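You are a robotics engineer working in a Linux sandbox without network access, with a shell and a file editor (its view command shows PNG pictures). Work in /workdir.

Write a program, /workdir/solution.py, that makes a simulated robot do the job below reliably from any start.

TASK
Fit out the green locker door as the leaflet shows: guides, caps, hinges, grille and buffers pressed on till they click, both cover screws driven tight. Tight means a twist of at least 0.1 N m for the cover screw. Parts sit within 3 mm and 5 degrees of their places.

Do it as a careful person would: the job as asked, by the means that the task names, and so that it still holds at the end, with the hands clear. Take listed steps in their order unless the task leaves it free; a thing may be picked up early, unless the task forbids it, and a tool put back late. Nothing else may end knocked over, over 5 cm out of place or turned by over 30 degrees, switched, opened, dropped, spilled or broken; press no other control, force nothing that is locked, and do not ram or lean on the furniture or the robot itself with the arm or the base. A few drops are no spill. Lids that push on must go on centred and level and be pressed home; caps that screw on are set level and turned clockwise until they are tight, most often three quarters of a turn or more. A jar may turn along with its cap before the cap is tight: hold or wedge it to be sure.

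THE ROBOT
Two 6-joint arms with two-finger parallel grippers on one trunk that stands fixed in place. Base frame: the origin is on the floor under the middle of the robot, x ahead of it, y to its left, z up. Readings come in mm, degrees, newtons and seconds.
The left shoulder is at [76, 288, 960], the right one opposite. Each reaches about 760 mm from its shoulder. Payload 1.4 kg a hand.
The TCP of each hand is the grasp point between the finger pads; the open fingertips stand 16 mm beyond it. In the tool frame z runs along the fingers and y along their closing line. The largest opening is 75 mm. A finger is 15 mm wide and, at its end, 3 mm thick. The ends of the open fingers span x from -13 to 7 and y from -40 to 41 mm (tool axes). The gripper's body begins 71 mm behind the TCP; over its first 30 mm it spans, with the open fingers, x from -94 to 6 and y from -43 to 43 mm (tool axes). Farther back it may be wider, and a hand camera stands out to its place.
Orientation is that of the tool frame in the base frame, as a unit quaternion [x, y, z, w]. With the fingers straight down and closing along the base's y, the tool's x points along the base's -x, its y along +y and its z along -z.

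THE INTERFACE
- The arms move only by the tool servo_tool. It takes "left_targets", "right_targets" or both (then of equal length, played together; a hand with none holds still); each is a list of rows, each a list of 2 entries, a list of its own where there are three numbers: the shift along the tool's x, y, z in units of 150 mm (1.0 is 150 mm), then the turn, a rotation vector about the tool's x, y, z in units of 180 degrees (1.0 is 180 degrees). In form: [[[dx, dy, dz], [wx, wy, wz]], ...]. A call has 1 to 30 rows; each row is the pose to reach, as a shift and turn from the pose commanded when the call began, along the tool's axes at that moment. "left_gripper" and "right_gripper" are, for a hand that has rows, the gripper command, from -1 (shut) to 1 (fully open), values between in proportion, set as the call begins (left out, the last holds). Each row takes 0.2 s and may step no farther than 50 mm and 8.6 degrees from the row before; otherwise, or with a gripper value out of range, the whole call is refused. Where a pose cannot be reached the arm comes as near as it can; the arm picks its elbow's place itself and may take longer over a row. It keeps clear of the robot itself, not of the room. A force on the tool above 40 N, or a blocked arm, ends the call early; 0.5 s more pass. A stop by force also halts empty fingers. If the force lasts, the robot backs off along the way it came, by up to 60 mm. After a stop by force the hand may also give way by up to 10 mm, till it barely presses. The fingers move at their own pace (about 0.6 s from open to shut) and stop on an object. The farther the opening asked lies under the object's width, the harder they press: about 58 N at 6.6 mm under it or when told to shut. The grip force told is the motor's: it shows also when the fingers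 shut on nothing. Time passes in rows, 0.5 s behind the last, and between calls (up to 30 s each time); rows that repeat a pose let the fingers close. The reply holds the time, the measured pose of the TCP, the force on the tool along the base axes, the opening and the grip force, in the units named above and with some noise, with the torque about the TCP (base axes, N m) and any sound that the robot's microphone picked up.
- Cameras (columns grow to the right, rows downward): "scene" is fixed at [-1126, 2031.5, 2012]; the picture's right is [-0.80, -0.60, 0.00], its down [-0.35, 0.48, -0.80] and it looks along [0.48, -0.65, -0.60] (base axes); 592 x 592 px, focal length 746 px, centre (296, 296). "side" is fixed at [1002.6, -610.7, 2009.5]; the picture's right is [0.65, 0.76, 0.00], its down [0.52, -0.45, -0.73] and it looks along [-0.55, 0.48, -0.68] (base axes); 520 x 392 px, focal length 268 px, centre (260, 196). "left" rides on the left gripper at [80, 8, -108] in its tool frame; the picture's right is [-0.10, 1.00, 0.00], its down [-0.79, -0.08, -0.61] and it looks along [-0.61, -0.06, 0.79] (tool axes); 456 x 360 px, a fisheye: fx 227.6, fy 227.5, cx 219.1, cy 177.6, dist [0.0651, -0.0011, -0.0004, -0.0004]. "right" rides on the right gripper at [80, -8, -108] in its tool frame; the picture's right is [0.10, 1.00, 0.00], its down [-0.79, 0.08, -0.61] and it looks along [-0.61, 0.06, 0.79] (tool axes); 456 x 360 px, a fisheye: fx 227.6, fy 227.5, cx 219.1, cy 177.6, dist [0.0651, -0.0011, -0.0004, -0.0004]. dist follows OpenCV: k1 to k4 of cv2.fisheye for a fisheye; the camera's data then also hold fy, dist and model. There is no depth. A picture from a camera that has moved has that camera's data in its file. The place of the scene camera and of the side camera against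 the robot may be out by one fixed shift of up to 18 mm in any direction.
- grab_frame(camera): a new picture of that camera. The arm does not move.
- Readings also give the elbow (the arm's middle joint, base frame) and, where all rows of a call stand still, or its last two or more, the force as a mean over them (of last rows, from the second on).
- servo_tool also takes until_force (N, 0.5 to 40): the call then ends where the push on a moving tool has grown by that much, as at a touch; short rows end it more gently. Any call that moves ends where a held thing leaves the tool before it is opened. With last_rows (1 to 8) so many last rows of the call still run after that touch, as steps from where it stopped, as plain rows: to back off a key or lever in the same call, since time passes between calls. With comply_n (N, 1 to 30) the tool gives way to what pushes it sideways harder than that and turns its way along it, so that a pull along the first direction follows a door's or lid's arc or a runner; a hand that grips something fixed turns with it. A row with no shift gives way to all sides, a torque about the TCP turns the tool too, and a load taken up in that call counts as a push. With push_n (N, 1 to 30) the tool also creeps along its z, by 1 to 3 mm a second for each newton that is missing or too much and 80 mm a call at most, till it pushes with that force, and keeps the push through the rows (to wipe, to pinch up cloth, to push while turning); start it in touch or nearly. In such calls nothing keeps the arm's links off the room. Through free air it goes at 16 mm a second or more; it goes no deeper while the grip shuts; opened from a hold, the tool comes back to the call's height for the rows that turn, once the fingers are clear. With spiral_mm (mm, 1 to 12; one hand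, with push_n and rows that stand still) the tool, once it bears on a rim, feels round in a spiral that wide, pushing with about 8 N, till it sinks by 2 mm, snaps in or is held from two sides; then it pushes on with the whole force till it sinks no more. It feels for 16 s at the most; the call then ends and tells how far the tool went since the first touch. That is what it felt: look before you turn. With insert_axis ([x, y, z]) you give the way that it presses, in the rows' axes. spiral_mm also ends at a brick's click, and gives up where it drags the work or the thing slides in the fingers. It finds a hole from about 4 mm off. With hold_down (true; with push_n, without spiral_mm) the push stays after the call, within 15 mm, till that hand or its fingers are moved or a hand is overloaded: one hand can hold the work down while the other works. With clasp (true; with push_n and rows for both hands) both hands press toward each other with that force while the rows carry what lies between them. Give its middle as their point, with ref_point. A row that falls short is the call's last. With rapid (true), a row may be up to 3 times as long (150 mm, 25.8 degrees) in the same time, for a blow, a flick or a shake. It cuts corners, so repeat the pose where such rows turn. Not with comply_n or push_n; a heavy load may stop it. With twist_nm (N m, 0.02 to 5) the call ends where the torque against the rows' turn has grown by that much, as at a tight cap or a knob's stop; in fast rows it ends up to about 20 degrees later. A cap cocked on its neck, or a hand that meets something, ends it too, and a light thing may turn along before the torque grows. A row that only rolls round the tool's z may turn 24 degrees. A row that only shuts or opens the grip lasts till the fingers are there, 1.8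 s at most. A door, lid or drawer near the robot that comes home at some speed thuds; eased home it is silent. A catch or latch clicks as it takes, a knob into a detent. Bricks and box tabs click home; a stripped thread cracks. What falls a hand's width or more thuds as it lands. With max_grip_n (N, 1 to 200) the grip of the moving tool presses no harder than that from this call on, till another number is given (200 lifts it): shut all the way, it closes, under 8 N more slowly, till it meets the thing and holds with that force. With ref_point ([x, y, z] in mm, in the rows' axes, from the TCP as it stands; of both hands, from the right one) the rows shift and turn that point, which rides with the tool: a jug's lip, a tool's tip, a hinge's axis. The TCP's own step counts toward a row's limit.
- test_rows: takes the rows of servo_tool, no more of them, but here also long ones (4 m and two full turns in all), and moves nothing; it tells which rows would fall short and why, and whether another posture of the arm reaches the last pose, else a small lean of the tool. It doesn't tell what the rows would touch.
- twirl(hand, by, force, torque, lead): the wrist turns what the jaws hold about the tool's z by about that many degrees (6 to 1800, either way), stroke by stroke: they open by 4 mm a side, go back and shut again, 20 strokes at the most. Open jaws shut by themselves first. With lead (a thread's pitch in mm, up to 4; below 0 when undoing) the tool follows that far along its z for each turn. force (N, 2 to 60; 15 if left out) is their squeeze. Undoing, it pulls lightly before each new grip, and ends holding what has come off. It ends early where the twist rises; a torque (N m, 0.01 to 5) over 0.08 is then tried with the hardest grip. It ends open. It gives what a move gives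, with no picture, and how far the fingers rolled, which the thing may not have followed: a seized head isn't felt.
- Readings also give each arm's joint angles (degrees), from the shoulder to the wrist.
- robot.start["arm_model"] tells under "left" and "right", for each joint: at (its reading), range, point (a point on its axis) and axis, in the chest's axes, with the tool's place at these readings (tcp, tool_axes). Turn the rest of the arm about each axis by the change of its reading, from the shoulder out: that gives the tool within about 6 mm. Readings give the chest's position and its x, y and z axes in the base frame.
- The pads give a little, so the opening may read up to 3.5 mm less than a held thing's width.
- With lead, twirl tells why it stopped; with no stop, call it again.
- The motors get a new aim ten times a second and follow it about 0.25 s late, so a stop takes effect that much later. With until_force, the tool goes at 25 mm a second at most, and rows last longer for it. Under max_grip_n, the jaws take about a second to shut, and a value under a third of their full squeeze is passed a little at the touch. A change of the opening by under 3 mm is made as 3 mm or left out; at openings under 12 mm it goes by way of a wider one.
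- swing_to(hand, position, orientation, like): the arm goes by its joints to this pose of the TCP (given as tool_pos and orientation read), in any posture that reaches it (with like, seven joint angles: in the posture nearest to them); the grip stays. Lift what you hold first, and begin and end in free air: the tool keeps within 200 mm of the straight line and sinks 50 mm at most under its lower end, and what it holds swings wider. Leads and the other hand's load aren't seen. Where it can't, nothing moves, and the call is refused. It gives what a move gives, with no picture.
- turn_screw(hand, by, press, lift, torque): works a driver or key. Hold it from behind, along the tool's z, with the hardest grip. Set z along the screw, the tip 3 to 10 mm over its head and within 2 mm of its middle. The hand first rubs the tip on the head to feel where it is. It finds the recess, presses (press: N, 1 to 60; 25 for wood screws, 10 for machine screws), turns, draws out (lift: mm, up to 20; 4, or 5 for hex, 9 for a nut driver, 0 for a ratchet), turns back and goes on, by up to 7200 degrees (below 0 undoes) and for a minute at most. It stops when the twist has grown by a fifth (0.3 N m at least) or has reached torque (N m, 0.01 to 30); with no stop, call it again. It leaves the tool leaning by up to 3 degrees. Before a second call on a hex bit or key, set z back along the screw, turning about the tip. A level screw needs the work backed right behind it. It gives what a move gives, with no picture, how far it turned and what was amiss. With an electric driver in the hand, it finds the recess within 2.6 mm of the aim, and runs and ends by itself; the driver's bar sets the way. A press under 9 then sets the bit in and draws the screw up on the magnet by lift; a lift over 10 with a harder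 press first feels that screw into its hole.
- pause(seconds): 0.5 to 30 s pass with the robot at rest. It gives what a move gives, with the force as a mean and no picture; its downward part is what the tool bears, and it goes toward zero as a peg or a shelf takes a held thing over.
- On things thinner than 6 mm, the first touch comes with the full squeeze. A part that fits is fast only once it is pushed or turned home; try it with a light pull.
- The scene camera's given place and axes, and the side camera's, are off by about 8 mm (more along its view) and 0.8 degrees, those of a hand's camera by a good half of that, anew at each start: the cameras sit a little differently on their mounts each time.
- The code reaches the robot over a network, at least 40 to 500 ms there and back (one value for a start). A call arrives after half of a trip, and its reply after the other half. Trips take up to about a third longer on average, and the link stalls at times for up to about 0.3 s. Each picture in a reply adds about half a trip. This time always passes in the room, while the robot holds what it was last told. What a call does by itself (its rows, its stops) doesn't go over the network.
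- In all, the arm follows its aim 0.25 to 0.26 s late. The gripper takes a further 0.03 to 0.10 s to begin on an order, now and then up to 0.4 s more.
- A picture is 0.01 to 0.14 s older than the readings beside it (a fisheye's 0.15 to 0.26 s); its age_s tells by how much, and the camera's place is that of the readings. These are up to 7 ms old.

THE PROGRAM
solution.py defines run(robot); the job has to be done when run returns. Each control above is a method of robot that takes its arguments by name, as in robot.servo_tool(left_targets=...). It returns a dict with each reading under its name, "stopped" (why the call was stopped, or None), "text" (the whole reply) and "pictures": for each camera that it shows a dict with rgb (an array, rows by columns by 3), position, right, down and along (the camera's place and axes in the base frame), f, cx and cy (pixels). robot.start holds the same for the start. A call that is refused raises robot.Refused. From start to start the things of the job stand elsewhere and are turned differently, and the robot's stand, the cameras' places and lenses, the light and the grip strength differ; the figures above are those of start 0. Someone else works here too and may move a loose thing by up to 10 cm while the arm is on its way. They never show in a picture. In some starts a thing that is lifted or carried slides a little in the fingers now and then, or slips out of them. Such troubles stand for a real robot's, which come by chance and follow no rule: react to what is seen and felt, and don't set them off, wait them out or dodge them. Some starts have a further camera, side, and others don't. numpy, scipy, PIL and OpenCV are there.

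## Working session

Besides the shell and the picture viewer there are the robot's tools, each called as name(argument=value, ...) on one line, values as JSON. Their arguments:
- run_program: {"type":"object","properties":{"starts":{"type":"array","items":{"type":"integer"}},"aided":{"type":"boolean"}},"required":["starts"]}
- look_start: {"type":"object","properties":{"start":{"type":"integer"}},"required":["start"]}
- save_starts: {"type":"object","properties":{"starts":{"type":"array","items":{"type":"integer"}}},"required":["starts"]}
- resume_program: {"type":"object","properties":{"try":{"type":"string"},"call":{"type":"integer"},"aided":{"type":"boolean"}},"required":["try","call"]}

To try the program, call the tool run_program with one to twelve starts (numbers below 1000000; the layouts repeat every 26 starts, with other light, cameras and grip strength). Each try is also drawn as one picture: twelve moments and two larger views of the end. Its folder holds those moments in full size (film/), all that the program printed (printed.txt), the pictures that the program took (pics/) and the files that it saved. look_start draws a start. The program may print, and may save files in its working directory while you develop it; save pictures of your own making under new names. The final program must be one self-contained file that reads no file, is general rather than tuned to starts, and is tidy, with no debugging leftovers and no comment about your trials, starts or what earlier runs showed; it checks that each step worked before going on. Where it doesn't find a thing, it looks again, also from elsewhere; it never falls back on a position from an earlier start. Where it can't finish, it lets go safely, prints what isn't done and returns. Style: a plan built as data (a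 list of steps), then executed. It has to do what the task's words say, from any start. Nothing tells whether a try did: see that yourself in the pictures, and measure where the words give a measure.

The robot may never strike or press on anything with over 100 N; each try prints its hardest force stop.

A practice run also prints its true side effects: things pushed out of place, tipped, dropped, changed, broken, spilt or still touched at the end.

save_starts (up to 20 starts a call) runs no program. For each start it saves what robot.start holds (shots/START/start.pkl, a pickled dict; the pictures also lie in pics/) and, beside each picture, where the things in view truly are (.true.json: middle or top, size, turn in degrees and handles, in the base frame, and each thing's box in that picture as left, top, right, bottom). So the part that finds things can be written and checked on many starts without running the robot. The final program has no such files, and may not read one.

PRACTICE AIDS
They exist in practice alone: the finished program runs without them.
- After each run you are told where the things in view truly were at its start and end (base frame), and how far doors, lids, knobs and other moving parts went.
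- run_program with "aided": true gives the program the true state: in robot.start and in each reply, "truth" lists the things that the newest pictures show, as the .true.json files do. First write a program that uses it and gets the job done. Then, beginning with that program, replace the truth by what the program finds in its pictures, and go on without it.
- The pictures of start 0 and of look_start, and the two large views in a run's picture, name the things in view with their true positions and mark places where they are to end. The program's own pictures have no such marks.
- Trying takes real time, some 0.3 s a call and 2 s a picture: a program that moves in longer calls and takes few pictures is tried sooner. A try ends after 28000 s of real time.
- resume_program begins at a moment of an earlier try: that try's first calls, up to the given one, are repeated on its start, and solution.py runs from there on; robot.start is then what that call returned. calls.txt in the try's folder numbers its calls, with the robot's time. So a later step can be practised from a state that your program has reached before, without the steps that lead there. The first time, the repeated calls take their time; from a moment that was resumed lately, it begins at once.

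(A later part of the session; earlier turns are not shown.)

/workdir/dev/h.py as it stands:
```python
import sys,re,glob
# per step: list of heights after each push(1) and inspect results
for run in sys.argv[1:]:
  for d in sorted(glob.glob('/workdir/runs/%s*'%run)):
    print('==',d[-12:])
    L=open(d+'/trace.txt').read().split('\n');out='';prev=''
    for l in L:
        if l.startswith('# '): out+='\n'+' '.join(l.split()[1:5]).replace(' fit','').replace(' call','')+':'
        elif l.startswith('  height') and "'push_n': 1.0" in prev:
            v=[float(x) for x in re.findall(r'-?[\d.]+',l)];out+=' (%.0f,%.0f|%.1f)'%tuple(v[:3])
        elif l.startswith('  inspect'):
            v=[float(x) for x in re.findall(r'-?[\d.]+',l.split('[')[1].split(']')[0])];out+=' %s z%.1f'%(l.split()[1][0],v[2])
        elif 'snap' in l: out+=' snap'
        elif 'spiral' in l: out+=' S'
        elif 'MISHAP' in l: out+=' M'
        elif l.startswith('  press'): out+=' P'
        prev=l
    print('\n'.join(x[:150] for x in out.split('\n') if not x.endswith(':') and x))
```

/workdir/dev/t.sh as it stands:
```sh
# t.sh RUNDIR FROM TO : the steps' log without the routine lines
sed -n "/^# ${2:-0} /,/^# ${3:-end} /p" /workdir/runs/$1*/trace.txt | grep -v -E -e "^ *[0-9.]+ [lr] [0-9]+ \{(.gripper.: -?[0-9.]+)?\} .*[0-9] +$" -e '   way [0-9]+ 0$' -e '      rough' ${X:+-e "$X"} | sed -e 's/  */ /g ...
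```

run_program(starts=[149,151,127,88])

```text
start 149: the program ran to its end; ended at 3908 s after 1741 calls; force stops 1, the hardest at 40 N; side effects: none; picture: runs/042_start149/film.png
truly, at the start (base frame, mm): lock case middle [450.0, 149.0, 757.0], turned 177.0 degrees; latch follower middle [369.0, 230.0, 754.0], turned 154.0 degrees; profile barrel middle [597.0, 184.0, 765.0], turned -74.0 degrees; dead bolt middle [652.0, 215.0, 764.0], turned 102.0 degrees; flat latch rod middle [590.0, 275.0, 766.0], turned 0.0 degrees; flat latch rod middle [590.0, 325.0, 766.0], turned 0.0 degrees; green lock cover middle [439.0, -473.0, 768.0], turned 94.0 degrees; door stiffener middle [423.0, -70.0, 760.0], turned -90.0 degrees; rod guide middle [367.0, 78.0, 748.0], turned 136.0 degrees; push cap middle [605.0, -281.0, 761.0], turned 80.0 degrees; door buffer middle [697.0, -263.0, 759.0], turned -117.0 degrees; clip-on hinge middle [392.0, -303.0, 765.0], turned 7.0 degrees; cover screw middle [445.0, -258.0, 756.0], turned 58.0 degrees; rod guide middle [442.0, 301.0, 760.0], turned 130.0 degrees; push cap middle [643.0, -308.0, 761.0], turned -146.0 degrees; door buffer middle [719.0, -220.0, 759.0], turned -173.0 degrees
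truly, at the end (base frame, mm): lock case middle [529.0, -70.0, 760.0], turned -90.0 degrees; flat latch rod middle [545.0, -155.0, 771.0], turned -90.0 degrees; flat latch rod middle [514.0, 15.0, 771.0], turned 89.0 degrees; green lock cover middle [528.0, -70.0, 772.0], turned -90.0 degrees; door stiffener middle [423.0, -70.0, 760.0], turned -90.0 degrees; rod guide middle [544.0, -205.0, 768.0], turned 90.0 degrees; push cap middle [605.0, -281.0, 761.0], turned 80.0 degrees; door buffer middle [697.0, -263.0, 759.0], turned -117.0 degrees; clip-on hinge middle [392.0, -303.0, 765.0], turned 7.0 degrees; cover screw middle [530.0, -2.0, 783.0], turned 103.0 degrees; rod guide middle [515.0, 65.0, 768.0], turned 90.0 degrees; push cap middle [643.0, -308.0, 761.0], turned -146.0 degrees; door buffer middle [719.0, -220.0, 759.0], turned -173.0 degrees; clip-on hinge middle [532.0, -386.0, 765.0], turned 33.0 degrees; cover screw middle [530.0, -138.0, 783.0], turned -108.0 degrees; vent grille middle [661.0, -70.0, 763.0], turned -90.0 degrees
failed: ['15 ']

start 151: the program ran to its end; ended at 2811 s after 1585 calls; force stops 0; side effects: none; picture: runs/042_start151/film.png
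truly, at the start (base frame, mm): lock case middle [375.0, 41.0, 757.0], turned -91.0 degrees; latch follower middle [534.0, 120.0, 766.0], turned -76.0 degrees; profile barrel middle [533.0, 276.0, 753.0], turned -125.0 degrees; dead bolt middle [683.0, 77.0, 761.0], turned 111.0 degrees; flat latch rod middle [540.0, 175.0, 766.0], turned 0.0 degrees; flat latch rod middle [540.0, 225.0, 766.0], turned 0.0 degrees; green lock cover middle [440.0, -505.0, 768.0], turned 0.0 degrees; door stiffener middle [384.0, -198.0, 760.0], turned -92.0 degrees; rod guide middle [437.0, 53.0, 760.0], turned -89.0 degrees; push cap middle [580.0, -392.0, 761.0], turned -90.0 degrees; door buffer middle [598.0, -486.0, 759.0], turned 57.0 degrees; clip-on hinge middle [461.0, -420.0, 765.0], turned 73.0 degrees; cover screw middle [323.0, -371.0, 749.0], turned -55.0 degrees; rod guide middle [406.0, 153.0, 760.0], turned 69.0 degrees; push cap middle [635.0, -474.0, 761.0], turned 3.0 degrees; door buffer middle [668.0, -369.0, 759.0], turned -26.0 degrees
truly, at the end (base frame, mm): lock case middle [481.0, -170.0, 760.0], turned -90.0 degrees; latch follower middle [481.0, -170.0, 769.0], turned -90.0 degrees; profile barrel middle [481.0, -143.0, 768.0], turned -90.0 degrees; dead bolt middle [480.0, -195.0, 771.0], turned -90.0 degrees; flat latch rod middle [496.0, -255.0, 771.0], turned -90.0 degrees; flat latch rod middle [466.0, -85.0, 771.0], turned 90.0 degrees; green lock cover middle [480.0, -170.0, 772.0], turned -89.0 degrees; door stiffener middle [557.0, -170.0, 763.0], turned 90.0 degrees; rod guide middle [496.0, -305.0, 768.0], turned 91.0 degrees; push cap middle [558.0, -28.0, 767.0], turned -46.0 degrees; clip-on hinge middle [615.0, -278.0, 768.0],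 turned -90.0 degrees; rod guide middle [466.0, -35.0, 768.0], turned 90.0 degrees; door buffer middle [444.0, -67.0, 766.0], turned -171.0 degrees; clip-on hinge middle [615.0, -62.0, 768.0], turned -90.0 degrees; vent grille middle [612.0, -170.0, 763.0], turned 90.0 degrees; amber screwdriver middle [518.0, -572.0, 772.0], turned 0.0 degrees
failed: []

start 127: the program ran to its end; ended at 3152 s after 1832 calls; force stops 1, the hardest at 40 N; side effects: none; picture: runs/042_start127/film.png
truly, at the start (base frame, mm): lock case middle [410.0, 195.0, 757.0], turned -40.0 degrees; latch follower middle [525.0, 208.0, 766.0], turned -10.0 degrees; profile barrel middle [568.0, 202.0, 765.0], turned -22.0 degrees; dead bolt middle [606.0, 143.0, 764.0], turned 51.0 degrees; flat latch rod middle [590.0, 275.0, 766.0], turned 0.0 degrees; flat latch rod middle [590.0, 325.0, 766.0], turned 0.0 degrees; green lock cover middle [490.0, -405.0, 768.0], turned 0.0 degrees; door stiffener middle [423.0, -70.0, 760.0], turned -90.0 degrees; rod guide middle [462.0, 292.0, 760.0], turned -54.0 degrees; push cap middle [720.0, -110.0, 761.0], turned 50.0 degrees; door buffer middle [751.0, -377.0, 747.0], turned 49.0 degrees; clip-on hinge middle [503.0, -315.0, 765.0], turned -90.0 degrees; cover screw middle [449.0, -356.0, 756.0], turned -129.0 degrees; rod guide middle [547.0, 128.0, 760.0], turned -156.0 degrees; push cap middle [743.0, -245.0, 748.0], turned -110.0 degrees; door buffer middle [621.0, -313.0, 759.0], turned 99.0 degrees
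truly, at the end (base frame, mm): lock case middle [530.0, -70.0, 760.0], turned -89.0 degrees; flat latch rod middle [546.0, -156.0, 771.0], turned -89.0 degrees; flat latch rod middle [515.0, 14.0, 771.0], turned 90.0 degrees; green lock cover middle [530.0, -70.0, 772.0], turned 91.0 degrees; door stiffener middle [607.0, -70.0, 763.0], turned 90.0 degrees; rod guide middle [516.0, 65.0, 768.0], turned -89.0 degrees; push cap middle [608.0, 72.0, 767.0], turned -18.0 degrees; door buffer middle [494.0, 33.0, 766.0], turned -75.0 degrees; clip-on hinge middle [665.0, 38.0, 768.0], turned -90.0 degrees; rod guide middle [546.0, -205.0, 768.0], turned 90.0 degrees; push cap middle [608.0, -212.0, 767.0], turned -19.0 degrees; door buffer middle [494.0, -173.0, 766.0], turned 6.0 degrees; clip-on hinge middle [665.0, -178.0, 768.0], turned -90.0 degrees; cover screw middle [531.0, -2.0, 783.0], turned 95.0 degrees; vent grille middle [662.0, -70.0, 763.0], turned 90.0 degrees; amber screwdriver middle [568.0, -472.0, 772.0], turned 0.0 degrees
failed: []

start 88: the program ran to its end; ended at 2576 s after 1451 calls; force stops 0; side effects: none; picture: runs/042_start88/film.png
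truly, at the start (base frame, mm): lock case middle [364.0, 127.0, 757.0], turned 116.0 degrees; latch follower middle [326.0, -55.0, 755.0], turned -157.0 degrees; profile barrel middle [467.0, 279.0, 753.0], turned -108.0 degrees; dead bolt middle [663.0, 91.0, 764.0], turned -138.0 degrees; flat latch rod middle [540.0, 175.0, 766.0], turned 0.0 degrees; flat latch rod middle [540.0, 225.0, 766.0], turned 0.0 degrees; green lock cover middle [440.0, -505.0, 768.0], turned 0.0 degrees; door stiffener middle [373.0, -170.0, 760.0], turned -90.0 degrees; rod guide middle [438.0, 94.0, 760.0], turned 94.0 degrees; push cap middle [581.0, -375.0, 761.0], turned -13.0 degrees; door buffer middle [666.0, -387.0, 759.0], turned -156.0 degrees; clip-on hinge middle [470.0, -394.0, 765.0], turned 158.0 degrees; cover screw middle [415.0, -455.0, 756.0], turned 152.0 degrees; rod guide middle [493.0, 134.0, 760.0], turned -139.0 degrees; push cap middle [617.0, -449.0, 761.0], turned 108.0 degrees; door buffer middle [667.0, -461.0, 759.0], turned 140.0 degrees
truly, at the end (base frame, mm): lock case middle [480.0, -170.0, 760.0], turned -90.0 degrees; profile barrel middle [480.0, -143.0, 768.0], turned -90.0 degrees; flat latch rod middle [495.0, -255.0, 771.0], turned -90.0 degrees; flat latch rod middle [465.0, -86.0, 771.0], turned 89.0 degrees; green lock cover middle [479.0, -171.0, 772.0], turned -90.0 degrees; door stiffener middle [557.0, -171.0, 763.0], turned -90.0 degrees; rod guide middle [465.0, -35.0, 768.0], turned 90.0 degrees; push cap middle [557.0, -28.0, 767.0], turned 21.0 degrees; door buffer middle [443.0, -67.0, 766.0], turned 107.0 degrees; clip-on hinge middle [615.0, -62.0, 768.0], turned -90.0 degrees; clip-on hinge middle [615.0, -278.0, 768.0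], turned -90.0 degrees; vent grille middle [611.0, -170.0, 763.0], turned -90.0 degrees; amber screwdriver middle [517.0, -572.0, 772.0], turned 0.0 degrees
failed: []
```

```bash
cd /workdir; python dev/h.py 042 2>&1 | cut -c1-220 | head -120
```

```text
== 042_start127
0 gather far parts: M M
1 lock case: T z-0.1
2 follower: T z0.8
3 barrel: T z0.5
4 dead bolt: M T z-0.1
5 rod guide: snap T z-0.1
6 rod guide: snap T z-0.1
7 latch rod: T z0.0
8 latch rod: M M T z0.9
10 lock cover: T z-0.0
11 cover screw: M T z0.0
12 cover screw: M M T z-0.1
13 drive cover screw: M T z-0.4 M
15 grille: F z0.8 T z1.4 P snap T z0.1
16 hinge: snap T z-0.3
17 hinge: M T z0.5 P snap T z0.3
18 stiffener: T z-0.0
19 push cap: snap T z0.4
20 push cap: snap T z0.2
21 buffer: snap T z-0.0
22 buffer: snap T z-0.1
== 042_start149
1 lock case: T z0.1
2 follower: T z0.4
3 barrel: M S T z0.1
4 dead bolt: T z-0.2
5 rod guide: M snap T z-0.1
6 rod guide: M M M M T z0.1 snap T z-0.1
7 latch rod: T z0.1
8 latch rod: T z0.3
10 lock cover: T z-0.3
11 cover screw: M M T z-0.0
12 cover screw: M M M T z-0.1
13 drive cover screw: M
15 grille: M F z0.0 F z-0.7 F z-0.4 P F z-0.7 F z0.8 F z-0.1 P F z-0.5 F z0.6 F z-0.5 P S F z-0.4 F z-0.1 F z-0.2 M M T z-0.0 P T z-0.1 P T z-0.1 P T 
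== 042_start151
1 lock case: T z-0.1
2 follower: T z0.7
3 barrel: M T z0.1
4 dead bolt: T z-0.1
5 rod guide: snap T z-0.1
6 rod guide: snap T z-0.1
7 latch rod: T z0.1
8 latch rod: T z0.1
10 lock cover: T z0.0
11 cover screw: S S F z0.2 F z0.2 F z0.0 S S F z-0.1 F z-0.2 F z-0.3 T z-0.1
12 cover screw: M T z-0.2
15 grille: T z0.5 P snap T z0.1
16 hinge: snap T z0.7
17 hinge: T z0.3 P snap T z-0.1
18 stiffener: T z-0.1
19 push cap: snap T z0.8
20 push cap: M snap T z0.4
21 buffer: snap T z0.1
22 buffer: M snap T z-0.0
== /042_start88
1 lock case: T z-0.0
2 follower: T z0.2
3 barrel: S T z0.2
4 dead bolt: T z-0.0
5 rod guide: snap T z-0.1
6 rod guide: snap T z-0.1
7 latch rod: M T z0.1
8 latch rod: T z0.5
10 lock cover: T z-0.1
11 cover screw: S T z0.0
12 cover screw: S T z0.0
15 grille: T z0.5 P snap T z0.1
16 hinge: snap T z0.4
17 hinge: M M T z0.3 P snap T z-0.1
18 stiffener: T z-0.0
19 push cap: snap T z0.5
20 push cap: snap T z0.5
21 buffer: snap T z0.0
22 buffer: M snap T z-0.1
```

```bash
cd /workdir; grep -n "^#" runs/042_start149/trace.txt | cut -c1-100; X='look|eased|height|^    [a-z ]* \[|way|pic' W=170 sh dev/t.sh 042_start149 15 16 | grep -v "^ *[0-9.]* [lr] [0-9]* {}" | head -150
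```

```text
190:# surveyed 21 real 257 cpu 109
191:# 0 gather far parts call 70 real 257 cpu 109
192:# 1 fit lock case call 70 real 257 cpu 109
238:# 2 fit follower call 100 real 287 cpu 112
279:# 3 fit barrel call 125 real 316 cpu 115
413:# 4 fit dead bolt call 210 real 420 cpu 132
490:# 5 fit rod guide call 259 real 470 cpu 140
629:# 6 fit rod guide call 351 real 607 cpu 171
863:# 7 fit latch rod call 487 real 795 cpu 214
948:# 8 fit latch rod call 541 real 846 cpu 219
1086:# 9 square follower call 628 real 944 cpu 226
1099:# 10 fit lock cover call 635 real 952 cpu 227
1168:# 11 fit cover screw call 681 real 1007 cpu 231
1288:# 12 fit cover screw call 758 real 1103 cpu 249
1659:# 13 drive cover screw call 979 real 1386 cpu 308
1900:# 14 drive cover screw call 1168 real 1780 cpu 312
2057:# 15 fit grille call 1291 real 2067 cpu 316
2766:# FAILED Traceback (most recent call last):
2798:# end real 2623 cpu 400

# 15 fit grille call 1291 real 2067 cpu 316
 fetch 2.6 [-51.8 -226.7 7.3] r p0 pad2 pitch0 sl0
 recheck False -74/-1.06/0.16 [-0.7 -0.4 0. -0. -0. -0.1] -74/-0.98/0.05
 MISHAP the grille does not lie as it did
found grille [-83. -232. 8.] 1526/1.20/2.41 True
 fetch 2.6 [-82.7 -231.7 8.4] r p0 pad3 pitch-14 sl0
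 recheck True 341/1.40/2.53 [0.2 0.3 0.1 0. -0. -0.1]
 deliver 5 [76. 0. 8.9]
 inhand False 243/0.90/1.56 [0.8 -0.1 0.6 2.3 -2.8 1. ] 261/0.87/1.72 [-0. 0.7 2.8 1.7 -3.4 0.7]
 inhand False 242/1.09/1.41 [0.1 -0.1 0.2 -0.8 -0.5 -0.4] 247/1.07/1.45 [-0.4 0.4 1.3 -1. -0.9 -0.5]
 inhand False 258/0.80/1.78 [0.1 -0.1 0.2 0.6 -0.8 0.3] 269/0.79/1.91 [-0.2 0.4 1.1 -0.4 -1. -0.2]
 inspect False False 60/0.57/0.34 [0.2 -0.1 0. 0.1 0.8 -1.5] 270/1.02/2.00 [-7.4 0.5 3.4 -0. 8.6 1.3]
 inspect False False 138/0.78/0.36 [0.1 0.2 -0.7 -1.2 1.5 -2.2] 491/1.14/1.88 [-7.4 0.4 3. 0.1 10. 1.4]
 inspect False False 196/0.70/0.36 [-0.4 0.3 -0.4 -1.4 1.3 -2.3] 700/1.10/1.71 [-7.4 0.3 2.9 0.3 10. 1.6]
 fingertips 0.8 12 1 0 [-10 33 18] strut 29 spare 13
 fingertips 0.5 11 1 26 [10 39 0] strut 29 spare 7
 press [7.4 -0.2 -2.9 -0.6 -10.2 -2.2]
3108.0 r 6 {2.0} [70.7 1.5 36.6] F [1.7 0.2 5. ] g26.2 
3110.6 r 8 {2.0} [78.4 -1.7 33.9] F [-10.1 -4.1 5.7] g26.2 
 wiped [5.2 -2.6 3.2 -0.7 1.6 -2.4] [7.7 -3.2 -2.7 0.2 -0.3 -2.9] [5.2 -2.6 0. 0. 0. -2.4]
 inspect False False 89/0.98/0.40 [-0.9 -0.5 -0.7 1.3 1.8 0.2] 224/1.22/1.67 [-6.2 -0.2 2.8 0.7 10. 2.5]
 inspect False False 136/0.67/0.34 [-2.1 -0.7 0.8 -0.4 0.1 -0.1] 448/1.02/1.77 [-7.5 -0.1 3.5 0.4 10.4 1.9]
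 inspect False False 128/0.56/0.26 [-0.6 -0.3 -0.1 -0.3 0.2 0.1] 573/0.97/1.77 [-7.7 -0.4 3.7 0.1 10.4 1.4]
 fingertips 0.8 11 1 0 [10 39 0] strut 29 spare 8
 fingertips 0.5 11 1 26 [10 39 0] strut 29 spare 8
 press [8.2 0. -3.3 -0.7 -10.3 -2. ]
3154.8 r 6 {2.0} [72.4 3. 36. ] F [-8.9 -3.1 3.9] g25.9 
3157.3 r 8 {2.0} [77.5 0.1 33.2] F [-9.6 -4.1 5. ] g25.9 
 wiped [3.1 -4. 4. -1.1 2.2 -2.1] [5.1 -2.9 -2.7 0. -0.6 -2. ] [3.1 -4. 0. 0. 0. -2.1]
 inspect False False 77/0.86/0.32 [-0.7 -0.3 -0.5 0.2 -0.1 0.5] 233/1.22/1.61 [-6.7 0.3 2.9 0.7 10.2 2.2]
 inspect False False 126/0.65/0.30 [-2.1 -0.3 0.6 -0.3 -0.9 0.1] 438/1.01/1.64 [-8. -0.3 3.6 0.4 10.4 1.6]
 inspect False False 127/0.55/0.27 [-0.3 -0.2 -0.5 -0.2 -0.9 0.4] 579/0.98/1.73 [-8. -0.3 3.6 0.2 10.5 1.2]
 fingertips 0.8 11 1 0 [10 39 0] strut 29 spare 8
 fingertips 0.5 11 1 26 [10 39 0] strut 29 spare 8
 press [8.3 0.2 -3.3 -0.6 -10.4 -1.6]
3204.0 r 6 {2.0} [68.8 0.9 36.5] F [-9.5 -5.3 4.4] g25.9 
3206.5 r 7 {2.0} [74.7 -1.5 34. ] F [-8.6 -3.1 6. ] g25.9 
 wiped [3.9 -1.9 3.2 -0.5 1.4 -1.8] [5.9 -2.5 -2.4 -0. -0.5 -2.2] [3.9 -1.9 0. 0. 0. -1.8]
3210.7 r 10 {8.0, spiral_mm: 3} [81.8 -1.2 23.1] F [-2.2 -1.6 1.7] g25.9 it sank and bears again, or is held from two sides went since the first touch: [4.9, -1.2, -12.0]
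 inspect False False 77/0.74/0.35 [-0.4 -0.3 -0.4 0.4 -0.8 -0.1] 104/0.63/0.45 [-4.9 -1.6 2.6 5.1 -6.5 11.1]
 inspect False False 56/0.37/0.11 [-0.1 -0.2 -0.1 -0.8 -2.3 -0.6] 171/0.65/0.34 [-10.3 -1.5 4.4 -1.1 -2. -3.2]
 inspect False False 55/0.28/0.12 [0.2 0.2 -0.2 -0.5 -2.5 0.2] 165/0.58/0.29 [-8.2 -1.4 4.9 0.9 7. 1.4]
found grille [58. -1. 16.] 819/1.13/1.67 False
 fetch inf [58. -1.4 15.8] 
 rough [(1.1), (1.2), (1.2)]
 recheck True 270/0.94/2.05 [-0.3 -0. 0.1 -0.4 -2.2 -0.2]
3276.0 r 4 {1.5} [55.2 -6.4 28.8] F [-12. -2.2 6.6] g42.9 
 deliver None None
 any place 3.6
 inhand True -28/0.04/-0.34 [-0.4 -1.1 2.3 -9.5 -7. -0.6] -23/0.07/-0.28 [2.9 -2.9 3. -10.9 -9.8 4. ]
 fetch 2.6 [-77.1 -240.3 38.4] r p0 pad3 pitch46 sl0
 recheck False 61/0.37/0.30 [-0.2 0.3 -0.1 -0. 0. -1.6]
 MISHAP the grille does not lie as it did
found grille [-81. -235. 40.] 737/0.71/1.70 False
 fetch 3.7 [-81.1 -235.4 40.1] r p0 pad3 pitch54 sl0
 recheck True 180/0.36/1.38 [-0.3 -0.5 -0.1 0.1 0.1 2. ]
 deliver 4 [76. 0. 7.7]
 inhand False 282/0.64/2.18 [1. -0.1 0.3 -2.4 -3.3 -0.6] 284/0.65/2.17 [0.7 -0.4 1. -5.9 -3.4 -1.8]
 MISHAP the grille sits badly in the fingers
 deliver None None
 any place 2.6
 inhand False 399/1.24/2.68 [-0. -0.1 0.1 -1.4 0.2 -0.1] 403/1.24/2.71 [-0. -0. 0.1 -0.5 0.2 -0. ]
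 fetch 2.6 [-143.8 -344.8 7.7] r p0 pad3 pitch-14 sl0
 recheck True 339/1.23/2.57 [-0.1 2.6 0.1 -0. 0. 0.2]
 deliver 5 [76. 0. 8.9]
 inhand False 268/0.85/1.89 [0.8 0.5 0.4 1.1 -3.3 0.7] 267/0.84/1.83 [0.7 0.8 1.1 1.2 -3.8 0.7]
 inhand False 266/0.84/1.86 [0.1 -0.1 0.1 -0.8 -0.1 -0.3] 272/0.83/1.88 [-0.3 0.1 0.7 -0.7 0. -0.3]
 inhand False 260/0.95/1.70 [0.1 -0.3 0. -0.8 -0.4 -0.3] 262/0.94/1.68 [-0.2 -0.2 0.6 -0.8 -0.4 -0.3]
 inhand False 278/0.78/2.02 [0.1 -0.1 0. -0.7 -0.4 -0.3] 281/0.78/2.01 [-0.1 0. 0.4 -0.7 -0.4 -0.3]
 inspect True False 228/0.93/1.86 [0.1 0.7 -0. 0.5 -0.9 -0.3] 180/0.86/1.32 [1.6 1.8 1.8 -1.9 -16.9 -0.9]
 fingertips 0.9 12 1 0 [-10 30 27] strut 33 spare 14
 fingertips 0.9 7 1 26 [50 42 0] strut 32 spare 11
 press [-0.1 0.2 0.2 -0.1 0.1 0.5]
 inspect True False 204/1.07/1.69 [-0.1 -0.5 -0.1 0.2 -0.1 -0.3] 203/1.08/1.69 [0.1 -0.5 -0.2 -0. -0.1 -0.6]
 fingertips 1.0 13 1 0 [-40 24 27] strut 30 spare 16
 fingertips 0.9 8 1 26 [50 42 0] strut 32 spare 11
 press [0.4 0.2 -0. 0. -0.1 0.3]
 inspect True False 183/0.92/1.84 [0.3 -0.4 -0.1 -0. 0.2 0.2] 184/0.86/1.72 [-0.9 -2.1 1. -0.2 0.5 -0.1]
 fingertips 1.0 13 1 0 [-40 24 27] strut 30 spare 16
 fingertips 1.0 8 1 26 [10 39 0] strut 29 spare 5
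 press [-0.3 -0.3 0.1 -0. 0.3 0.1]
 inspect True False 230/1.10/1.84 [-0.4 0.1 -0.2 -0. 0.1 -0.1] 228/1.10/1.81 [-0.3 0.1 -0.3 -0.3 0.1 -0.4]
 fingertips 1.0 12 1 0 [-90 0 27] strut 29 spare 19
 fingertips 1.0 9 1 26 [10 39 0] strut 29 spare 5
 press [0.3 0.6 0.1 -0.1 -0.2 -0.1]
 inspect True False 164/0.98/1.50 [-0.1 -0.5 -0.1 0. 0.2 0. ] 174/0.98/1.62 [-0.6 -0.6 0.2 -0. 0. -0.1]
 fingertips 1.0 12 1 0 [-90 0 27] strut 29 spare 19
 fingertips 1.5 9 1 26 [30 39 0] strut 29 spare 1
 press [0.6 0.2 -0. -0.8 0.5 -0.3]
 inspect True False 204/1.08/1.61 [-0.7 -0.8 0.1 0.6 -0.9 0.2] 207/1.05/1.69 [-1.2 -0.3 1.1 0.7 -0.9 0.3]
 fingertips 1.1 13 1 0 [70 36 -18] strut 31 spare 15
 fingertips 1.5 9 1 26 [30 39 0] strut 29 spare 1
 press [0.6 1.1 -0.2 0.5 0.3 0.4]
 inspect True False 155/0.93/1.35 [-0.4 -0.5 -0.2 -0.3 -0.3 -0.2] 150/0.72/1.32 [-1.4 -2.7 1.2 -0.5 0.6 -0.5]
 fingertips 1.1 11 1 0 [50 30 -27] strut 33 spare 14
 fingertips 1.5 9 1 26 [30 39 0] strut 29 spare 1
 press [0.5 0.9 0.1 -0. 0.2 -0. ]
 inspect True False 196/0.96/1.67 [-0.4 -0.4 -0.2 -0. -0. -0.1] 204/0.83/1.78 [-2.4 -2. 1.7 -0.2 0.2 -0.3]
 fingertips 1.1 12 1 0 [-60 27 27] strut 31 spare 15
 fingertips 1.5 9 1 26 [30 39 0] strut 29 spare 1
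 press [0.6 -0.1 0.2 0. 0. 0.1]
 inspect True False 213/1.12/1.77 [-0.5 -0. -0.2 -0.2 -0.1 -0.1] 218/1.11/1.76 [-0.9 0.2 0.2 -0.3 -0.1 -0.3]
 fingertips 1.2 11 1 0 [90 21 -27] strut 29 spare 17
 fingertips 1.5 9 1 26 [30 39 0] strut 29 spare 1
 press [0.4 0.6 0. 0.5 -0. 0.2]
 inspect True False 216/0.81/1.96 [-0.2 -0.4 -0.1 -0.2 -0.2 -0.1] 227/0.78/2.08 [-0.7 -1.9 1.4 -0.5 0.1 -0.3]
 fingertips 1.2 13 1 0 [-50 3 36] strut 37 spare 15
 fingertips 1.5 9 1 26 [30 39 0] strut 29 spare 1
 press [0.4 0.3 0. -0.2 0.3 -0.2]
 inspect True False 240/1.06/1.93 [0. 0. 0. 0.1 -0.3 0.2] 242/1.06/1.93 [-0.1 0. 0.1 0.3 -0.4 0.4]
 fingertips 1.2 10 1 0 [-20 33 18] strut 29 spare 13
 fingertips 1.5 9 1 26 [30 39 0] strut 29 spare 1
 press [-0. -0.3 0. -0. -0.1 -0.1]
 inspect True False 211/1.05/1.87 [0.1 0.1 0. -0.1 0. -0.1] 209/1.05/1.84 [0.4 0.1 -0.2 -0.1 0. -0.2]
 fingertips 1.3 23 1 0 [-70 0 36] strut 37 spare 15
 fingertips 1.5 9 1 26 [30 39 0] strut 29 spare 1
 press [-0.1 -0.5 -0. 0. 0.5 -0.1]
 inspect True False 227/0.99/1.85 [0.1 0.3 0. 0.1 -0.5 0.1] 228/0.99/1.84 [-0.1 0.4 0.3 0.2 -0.6 0.2]
 fingertips 1.3 12 1 0 [80 12 -36] strut 36 spare 14
 fingertips 1.6 9 1 26 [30 39 0] strut 29 spare 1
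 press [-0.1 0.3 -0. 0.6 0.5 0.4]
 inspect True False 152/0.63/1.45 [-0.5 -0.5 -0.2 -0.2 -0.6 -0.1] 154/0.59/1.44 [-1.3 -1.4 0.9 -0.4 -0.2 -0.3]
 fingertips 1.4 15 1 0 [-80 27 36] strut 39 spare 12
 fingertips 1.5 9 1 26 [30 39 0] strut 29 spare 1
 press [0.7 0.1 0. -0.2 -0.1 -0.1]
 inspect True False 212/1.21/1.77 [-0.6 -0.1 -0.1 0.1 -0.1 0.1] 212/1.17/1.79 [-1.3 0.9 0.6 0.3 0.3 0.3]
 fingertips 1.4 12 1 0 [-30 15 36] strut 36 spare 14
 fingertips 1.5 9 1 26 [30 39 0] strut 29 spare 1
 press [0.6 0.8 0. -0.1 0.2 -0.1]
 inspect True False 228/1.05/1.81 [0.1 -0.1 0. -0. -0.2 0.1] 228/1.05/1.81 [0.2 -0.1 -0. -0. -0.2 0.1]
 fingertips 1.5 20 1 0 [90 42 -27] strut 41 spare 11
 fingertips 1.6 9 1 26 [30 39 0] strut 29 spare 1
 press [-0.4 0.1 -0.2 0.3 0.2 0.1]
 inspect True False 176/0.76/1.77 [0.3 0. 0.2 -0.5 0.1 -0.1] 186/0.69/1.91 [0.1 -2.3 1.5 -0.4 0.5 -0.1]
 fingertips 1.5 19 1 0 [-50 45 27] strut 43 spare 9
 fingertips 1.6 9 1 26 [30 39 0] strut 29 spare 1
# FAILED Traceback (most recent call last):
 File "/workdir/dev/dbg.py", line 60, in dev_run
 try: f.persist(getattr(f,st.action),st)
 ~~~~~~~~~^^^^^^^^^^^^^^^^^^^^^^^^^
 File "/workdir/dev/lib.py", line 2301, in persist
 return action(*arguments)
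 File "/workdir/dev/lib.py", line 2363, in fit
 ~~~~~~~~~^^^^^^^^^^^^^^^^^^^^^^^^^^^^^^^^^^^^^^^^^^^^^^^^^^^^^^^^^^^^^^^^^^^^^^^^^^^^
 File "/workdir/dev/lib.py", line 2380, in work
 self.press(part, step, shunned, presses > 2)
 ~~~~~~~~~~^^^^^^^^^^^^^^^^^^^^^^^^^^^^^^^^^^
 File "/workdir/dev/lib.py", line 2578, in press
 arm.ease_to(shifted(part.pose @ grip, Z))
```

View /workdir/runs/042_start149/film.png

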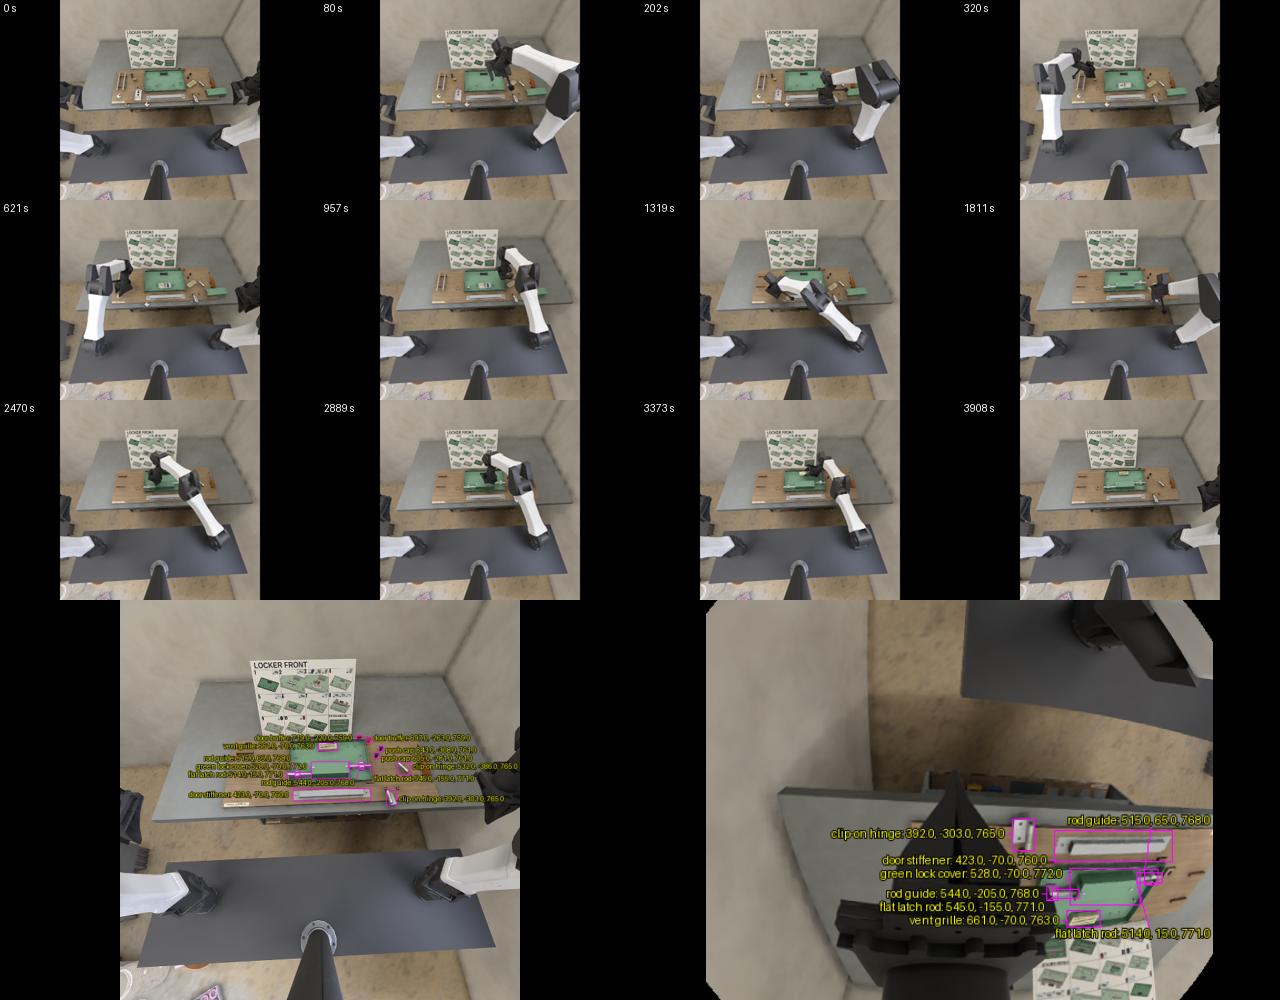

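```bash
cd /workdir; sed -n 2057,2766p runs/042_start149/trace.txt | grep -n -i "heard\|stop\|r 17 " | cut -c1-200; echo; sed -n 2057,2766p runs/042_start149/trace.txt | grep -B12 -A12 "r 17 " | sed -n 1,60p | cut -c1-190
```

```text
196:3210.7 r 10 {'push_n': 8.0, 'spiral_mm': 3} [81.8 -1.2 23.1] F [-2.2 -1.6  1.7] Mz -0.01 gap 25.9 0.0 stopped in row 10 (right hand): it sank and bears again, or is held from two sides; the comman
348:3436.3 r 17 {} [65.  -2.8 55.1] F [-13.5  -3.4   0.8] Mz 0.01 gap 34.9 55.1  
401:3488.3 r 17 {} [71.8 -5.6 36.6] F [-6.1 -2.3 -1.1] Mz -0.07 gap 0.0 42.4  
419:3510.7 r 17 {} [72.9 -5.7 37.9] F [-13.8  -3.6   1.5] Mz 0.01 gap 25.9 0.0  
438:3535.3 r 17 {} [70.3 -4.1 31. ] F [-11.1  -4.   13.8] Mz 0.0 gap 0.0 42.0 stopped in row 12 (right hand): the arm was blocked (hand on something outside); the commanded pose is now the 
461:3564.1 r 17 {} [67.1 -1.6 30.5] F [-8.2 -3.7 11. ] Mz -0.01 gap 25.9 0.0 stopped in row 11 (right hand): the arm was blocked (hand on something outside); the commanded pose is now the 
478:3587.7 r 17 {} [68.4 -3.3 30.7] F [-11.4  -4.4  15.3] Mz -0.03 gap 0.0 42.4 stopped in row 11 (right hand): the arm was blocked (hand on something outside); the commanded pose is now the 
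502:3621.4 r 17 {} [69.4 -5.6 31.9] F [-11.1  -3.5  13.1] Mz -0.01 gap 0.0 42.5 stopped in row 10 (right hand): the arm was blocked (hand on something outside); the commanded pose is now the 
522:3645.3 r 17 {} [67.4 -1.4 30.7] F [ 1.1  2.7 14.2] Mz -0.08 gap 0.0 42.4 stopped in row 12 (right hand): the arm was blocked (hand on something outside); the commanded pose is now the 
543:3675.8 r 17 {} [69.1 -0.8 35.8] F [-9.2 -2.8  0.8] Mz 0.0 gap 0.0 42.4  
562:3703.6 r 17 {} [71.8 -0.5 39. ] F [-13.4  -6.4   2.1] Mz 0.02 gap 0.0 42.1  
581:3730.8 r 17 {} [71.6 -9.5 34.8] F [3.3 0.2 1.5] Mz -0.03 gap 0.0 42.2  
601:3754.7 r 17 {} [75.4 -0.1 44.6] F [-15.   -5.2   1.1] Mz -0.06 gap 0.0 42.3  
640:3802.8 r 17 {} [67.4  1.7 29. ] F [-10.8  -3.7  12.5] Mz -0.11 gap 0.0 42.0 stopped in row 11 (right hand): the arm was blocked (hand on something outside); the commanded pose is now the 
661:3833.0 r 17 {} [63.7 -0.3 28.7] F [-7.9 -2.8 11.9] Mz -0.06 gap 0.0 42.3 stopped in row 11 (right hand): the arm was blocked (hand on something outside); the commanded pose is now the 
679:3858.1 r 17 {} [74.1 -8.2 35.1] F [4.  1.3 1.7] Mz -0.02 gap 0.0 41.7  

3415.8 r 6 {} [-144.4 -339.4   33.6] F [-5.4 -1.   2.1] Mz 0.06 gap 52.0 0.0  
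3417.1 r 1 {} [-143.7 -339.1   32.2] F [-5.8 -0.9  3.1] Mz 0.08 gap 52.0 0.0  
3418.2 r 1 {} [-142.9 -338.6   30.8] F [-4.5 -0.5  2.4] Mz 0.03 gap 52.0 0.1  
3419.4 r 1 {} [-141.9 -338.7   29.5] F [-0.7  0.5  3.2] Mz -0.01 gap 52.0 0.0  
3420.6 r 1 {} [-143.1 -338.4   27.4] F [-3.7  0.3  2.6] Mz -0.04 gap 52.0 0.0  
3421.8 r 1 {} [-143.  -338.4   25.4] F [-6.6  0.5  1.8] Mz -0.01 gap 52.0 0.0  
   eased [ 0.1  0.5 -0.6 -0.3  0.  -0.1] 
3423.9 r 4 {'gripper': -1.0} [-142.5 -338.5   25.2] F [-7.   1.   3.1] Mz -0.01 gap 34.9 55.4  
3426.1 r 6 {} [-143.7 -338.4   53. ] F [ 0.9  0.5 -4.6] Mz 0.01 gap 34.9 55.3  
 deliver 5 [76.   0.   8.9]
   way 7 0
3432.0 r 24 {} [  27.4 -111.4  140.3] F [-11.2  -1.5  -1.6] Mz 0.02 gap 34.9 54.6  
3436.3 r 17 {} [65.  -2.8 55.1] F [-13.5  -3.4   0.8] Mz 0.01 gap 34.9 55.1  
3438.3 r 4 {} [64.5 -3.3 43.2] F [ 7.1  2.3 -0.4] Mz 0.0 gap 34.9 55.0  
   look [-1.4  0.6 -1.1 -0.1  0.1  0.1] ok 0.51
  inhand False 268/0.85/1.89 [ 0.8  0.5  0.4  1.1 -3.3  0.7] 267/0.84/1.83 [ 0.7  0.8  1.1  1.2 -3.8  0.7]
   pic 119 call 1508
3440.6 r 1 {} [69.9 -2.1 46.4] F [-8.1 -1.6  1.2] Mz 0.07 gap 34.9 55.4  
3442.1 r 2 {} [69.3 -3.7 40.9] F [-14.1  -1.9  -0.1] Mz 0.03 gap 34.9 55.4  
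3443.3 r 1 {} [67.4 -4.4 37.4] F [4.  0.9 2.4] Mz 0.09 gap 34.9 55.1  
3444.5 r 1 {} [67.1 -4.5 36.7] F [11.8  2.3  3.4] Mz -0.02 gap 34.9 54.9  
   eased [-0.7 -0.6 -0.1  1.2 -2.7 -0.1] 
3445.6 r 1 {} [67.2 -4.4 36.3] F [-11.7  -2.8   4.3] Mz 0.0 gap 34.9 54.9  
3446.8 r 1 {} [67.3 -4.4 35.7] F [9.2 0.7 7.8] Mz -0.04 gap 34.9 55.1  
3448.0 r 1 {} [67.6 -4.5 34.8] F [-12.8  -4.9   9.2] Mz -0.01 gap 34.9 55.2  
--
3472.0 r 23 {'gripper': -1.0} [75.6 -4.  65.8] F [0.9 0.8 1.4] Mz 0.0 gap 0.0 42.6  
   look [ 1.4 -0.4  1.1  0.  -0.2  0. ] ok 0.74
3475.2 r 6 {} [67.7 -5.4 42.5] F [-12.8  -3.5   1.4] Mz 0.0 gap 0.0 42.5  
3476.4 r 1 {} [70.7 -4.2 42.2] F [-6.4 -1.3  2.7] Mz 0.0 gap 0.0 42.8  
3477.7 r 1 {} [71.6 -5.  39.5] F [0.9 0.3 1.9] Mz 0.01 gap 0.0 42.5  
3478.9 r 1 {} [73.1 -5.4 39.7] F [2.2 1.1 1.9] Mz 0.0 gap 0.0 42.1  
3480.1 r 1 {} [73.8 -5.2 37.4] F [1.5 1.  2.2] Mz -0.08 gap 0.0 42.6  
3481.4 r 1 {} [73.2 -4.7 35.7] F [6.4 0.9 2. ] Mz -0.04 gap 0.0 42.2  
3482.6 r 1 {} [73.  -4.4 35.7] F [-1.1  0.1 -0.5] Mz -0.08 gap 0.0 42.6  
3484.0 r 1 {} [72.9 -4.5 36.1] F [ 5.3  1.2 -0.3] Mz -0.05 gap 0.0 42.7  
   eased [ 0.7  0.8 -0.6  0.4  0.3  0.2] 
  press [-0.1  0.2  0.2 -0.1  0.1  0.5]
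3488.3 r 17 {} [71.8 -5.6 36.6] F [-6.1 -2.3 -1.1] Mz -0.07 gap 0.0 42.4  
3491.0 r 9 {} [70.4 -6.  60.6] F [-2.1 -1.2 -2.9] Mz -0.06 gap 0.0 42.5  
   look [ 0.3 -0.5 -0.6 -0.2 -0.   0. ] ok 0.78
  inspect True False 204/1.07/1.69 [-0.1 -0.5 -0.1  0.2 -0.1 -0.3] 203/1.08/1.69 [ 0.1 -0.5 -0.2 -0.  -0.1 -0.6]
   pic 124 call 1540
  fingertips 1.0 13 1 0 [-40  24  27] strut 30 spare 16
  fingertips 0.9 8 1 26 [50 42  0] strut 32 spare 11
   way 1 0
3496.8 r 15 {'gripper': -0.31} [71.7 -5.3 64.3] F [-11.4  -2.7   0.5] Mz -0.09 gap 25.9 0.0  
   look [-0.6 -0.3 -0.4  0.   0.   0.3] ok 0.73
3499.9 r 6 {} [69.3 -5.6 44.3] F [2.2 0.4 2.8] Mz 0.02 gap 25.9 0.1  
3501.2 r 1 {} [71.8 -4.8 42.2] F [-13.2  -4.4   1.9] Mz 0.06 gap 25.9 0.1  
3502.5 r 1 {} [70.9 -5.  39.8] F [6.6 1.6 0.3] Mz 0.05 gap 25.9 0.0  
3503.9 r 1 {} [70.2 -5.3 36.8] F [12.4  2.1  1.1] Mz 0.0 gap 25.9 0.0  
3505.1 r 1 {} [72.9 -5.  39.5] F [-10.8  -3.    1.1] Mz 0.05 gap 25.9 0.0  
3506.3 r 1 {} [71.4 -5.5 36.6] F [11.7  2.1  1.7] Mz 0.01 gap 25.9 0.1  
   eased [-0.1 -0.3 -0.1  0.  -0.1  0. ] 
  press [ 0.4  0.2 -0.   0.  -0.1  0.3]
3510.7 r 17 {} [72.9 -5.7 37.9] F [-13.8  -3.6   1.5] Mz 0.01 gap 25.9 0.0  
3513.5 r 9 {} [72.2 -6.  65.6] F [-1.4 -0.1 -3.2] Mz 0.03 gap 25.9 0.1  
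   look [-0.4 -0.2 -1.4 -0.   0.   0.1] ok 0.80
  inspect True False 183/0.92/1.84 [ 0.3 -0.4 -0.1 -0.   0.2  0.2] 184/0.86/1.72 [-0.9 -2.1  1.  -0.2  0.5 -0.1]
```

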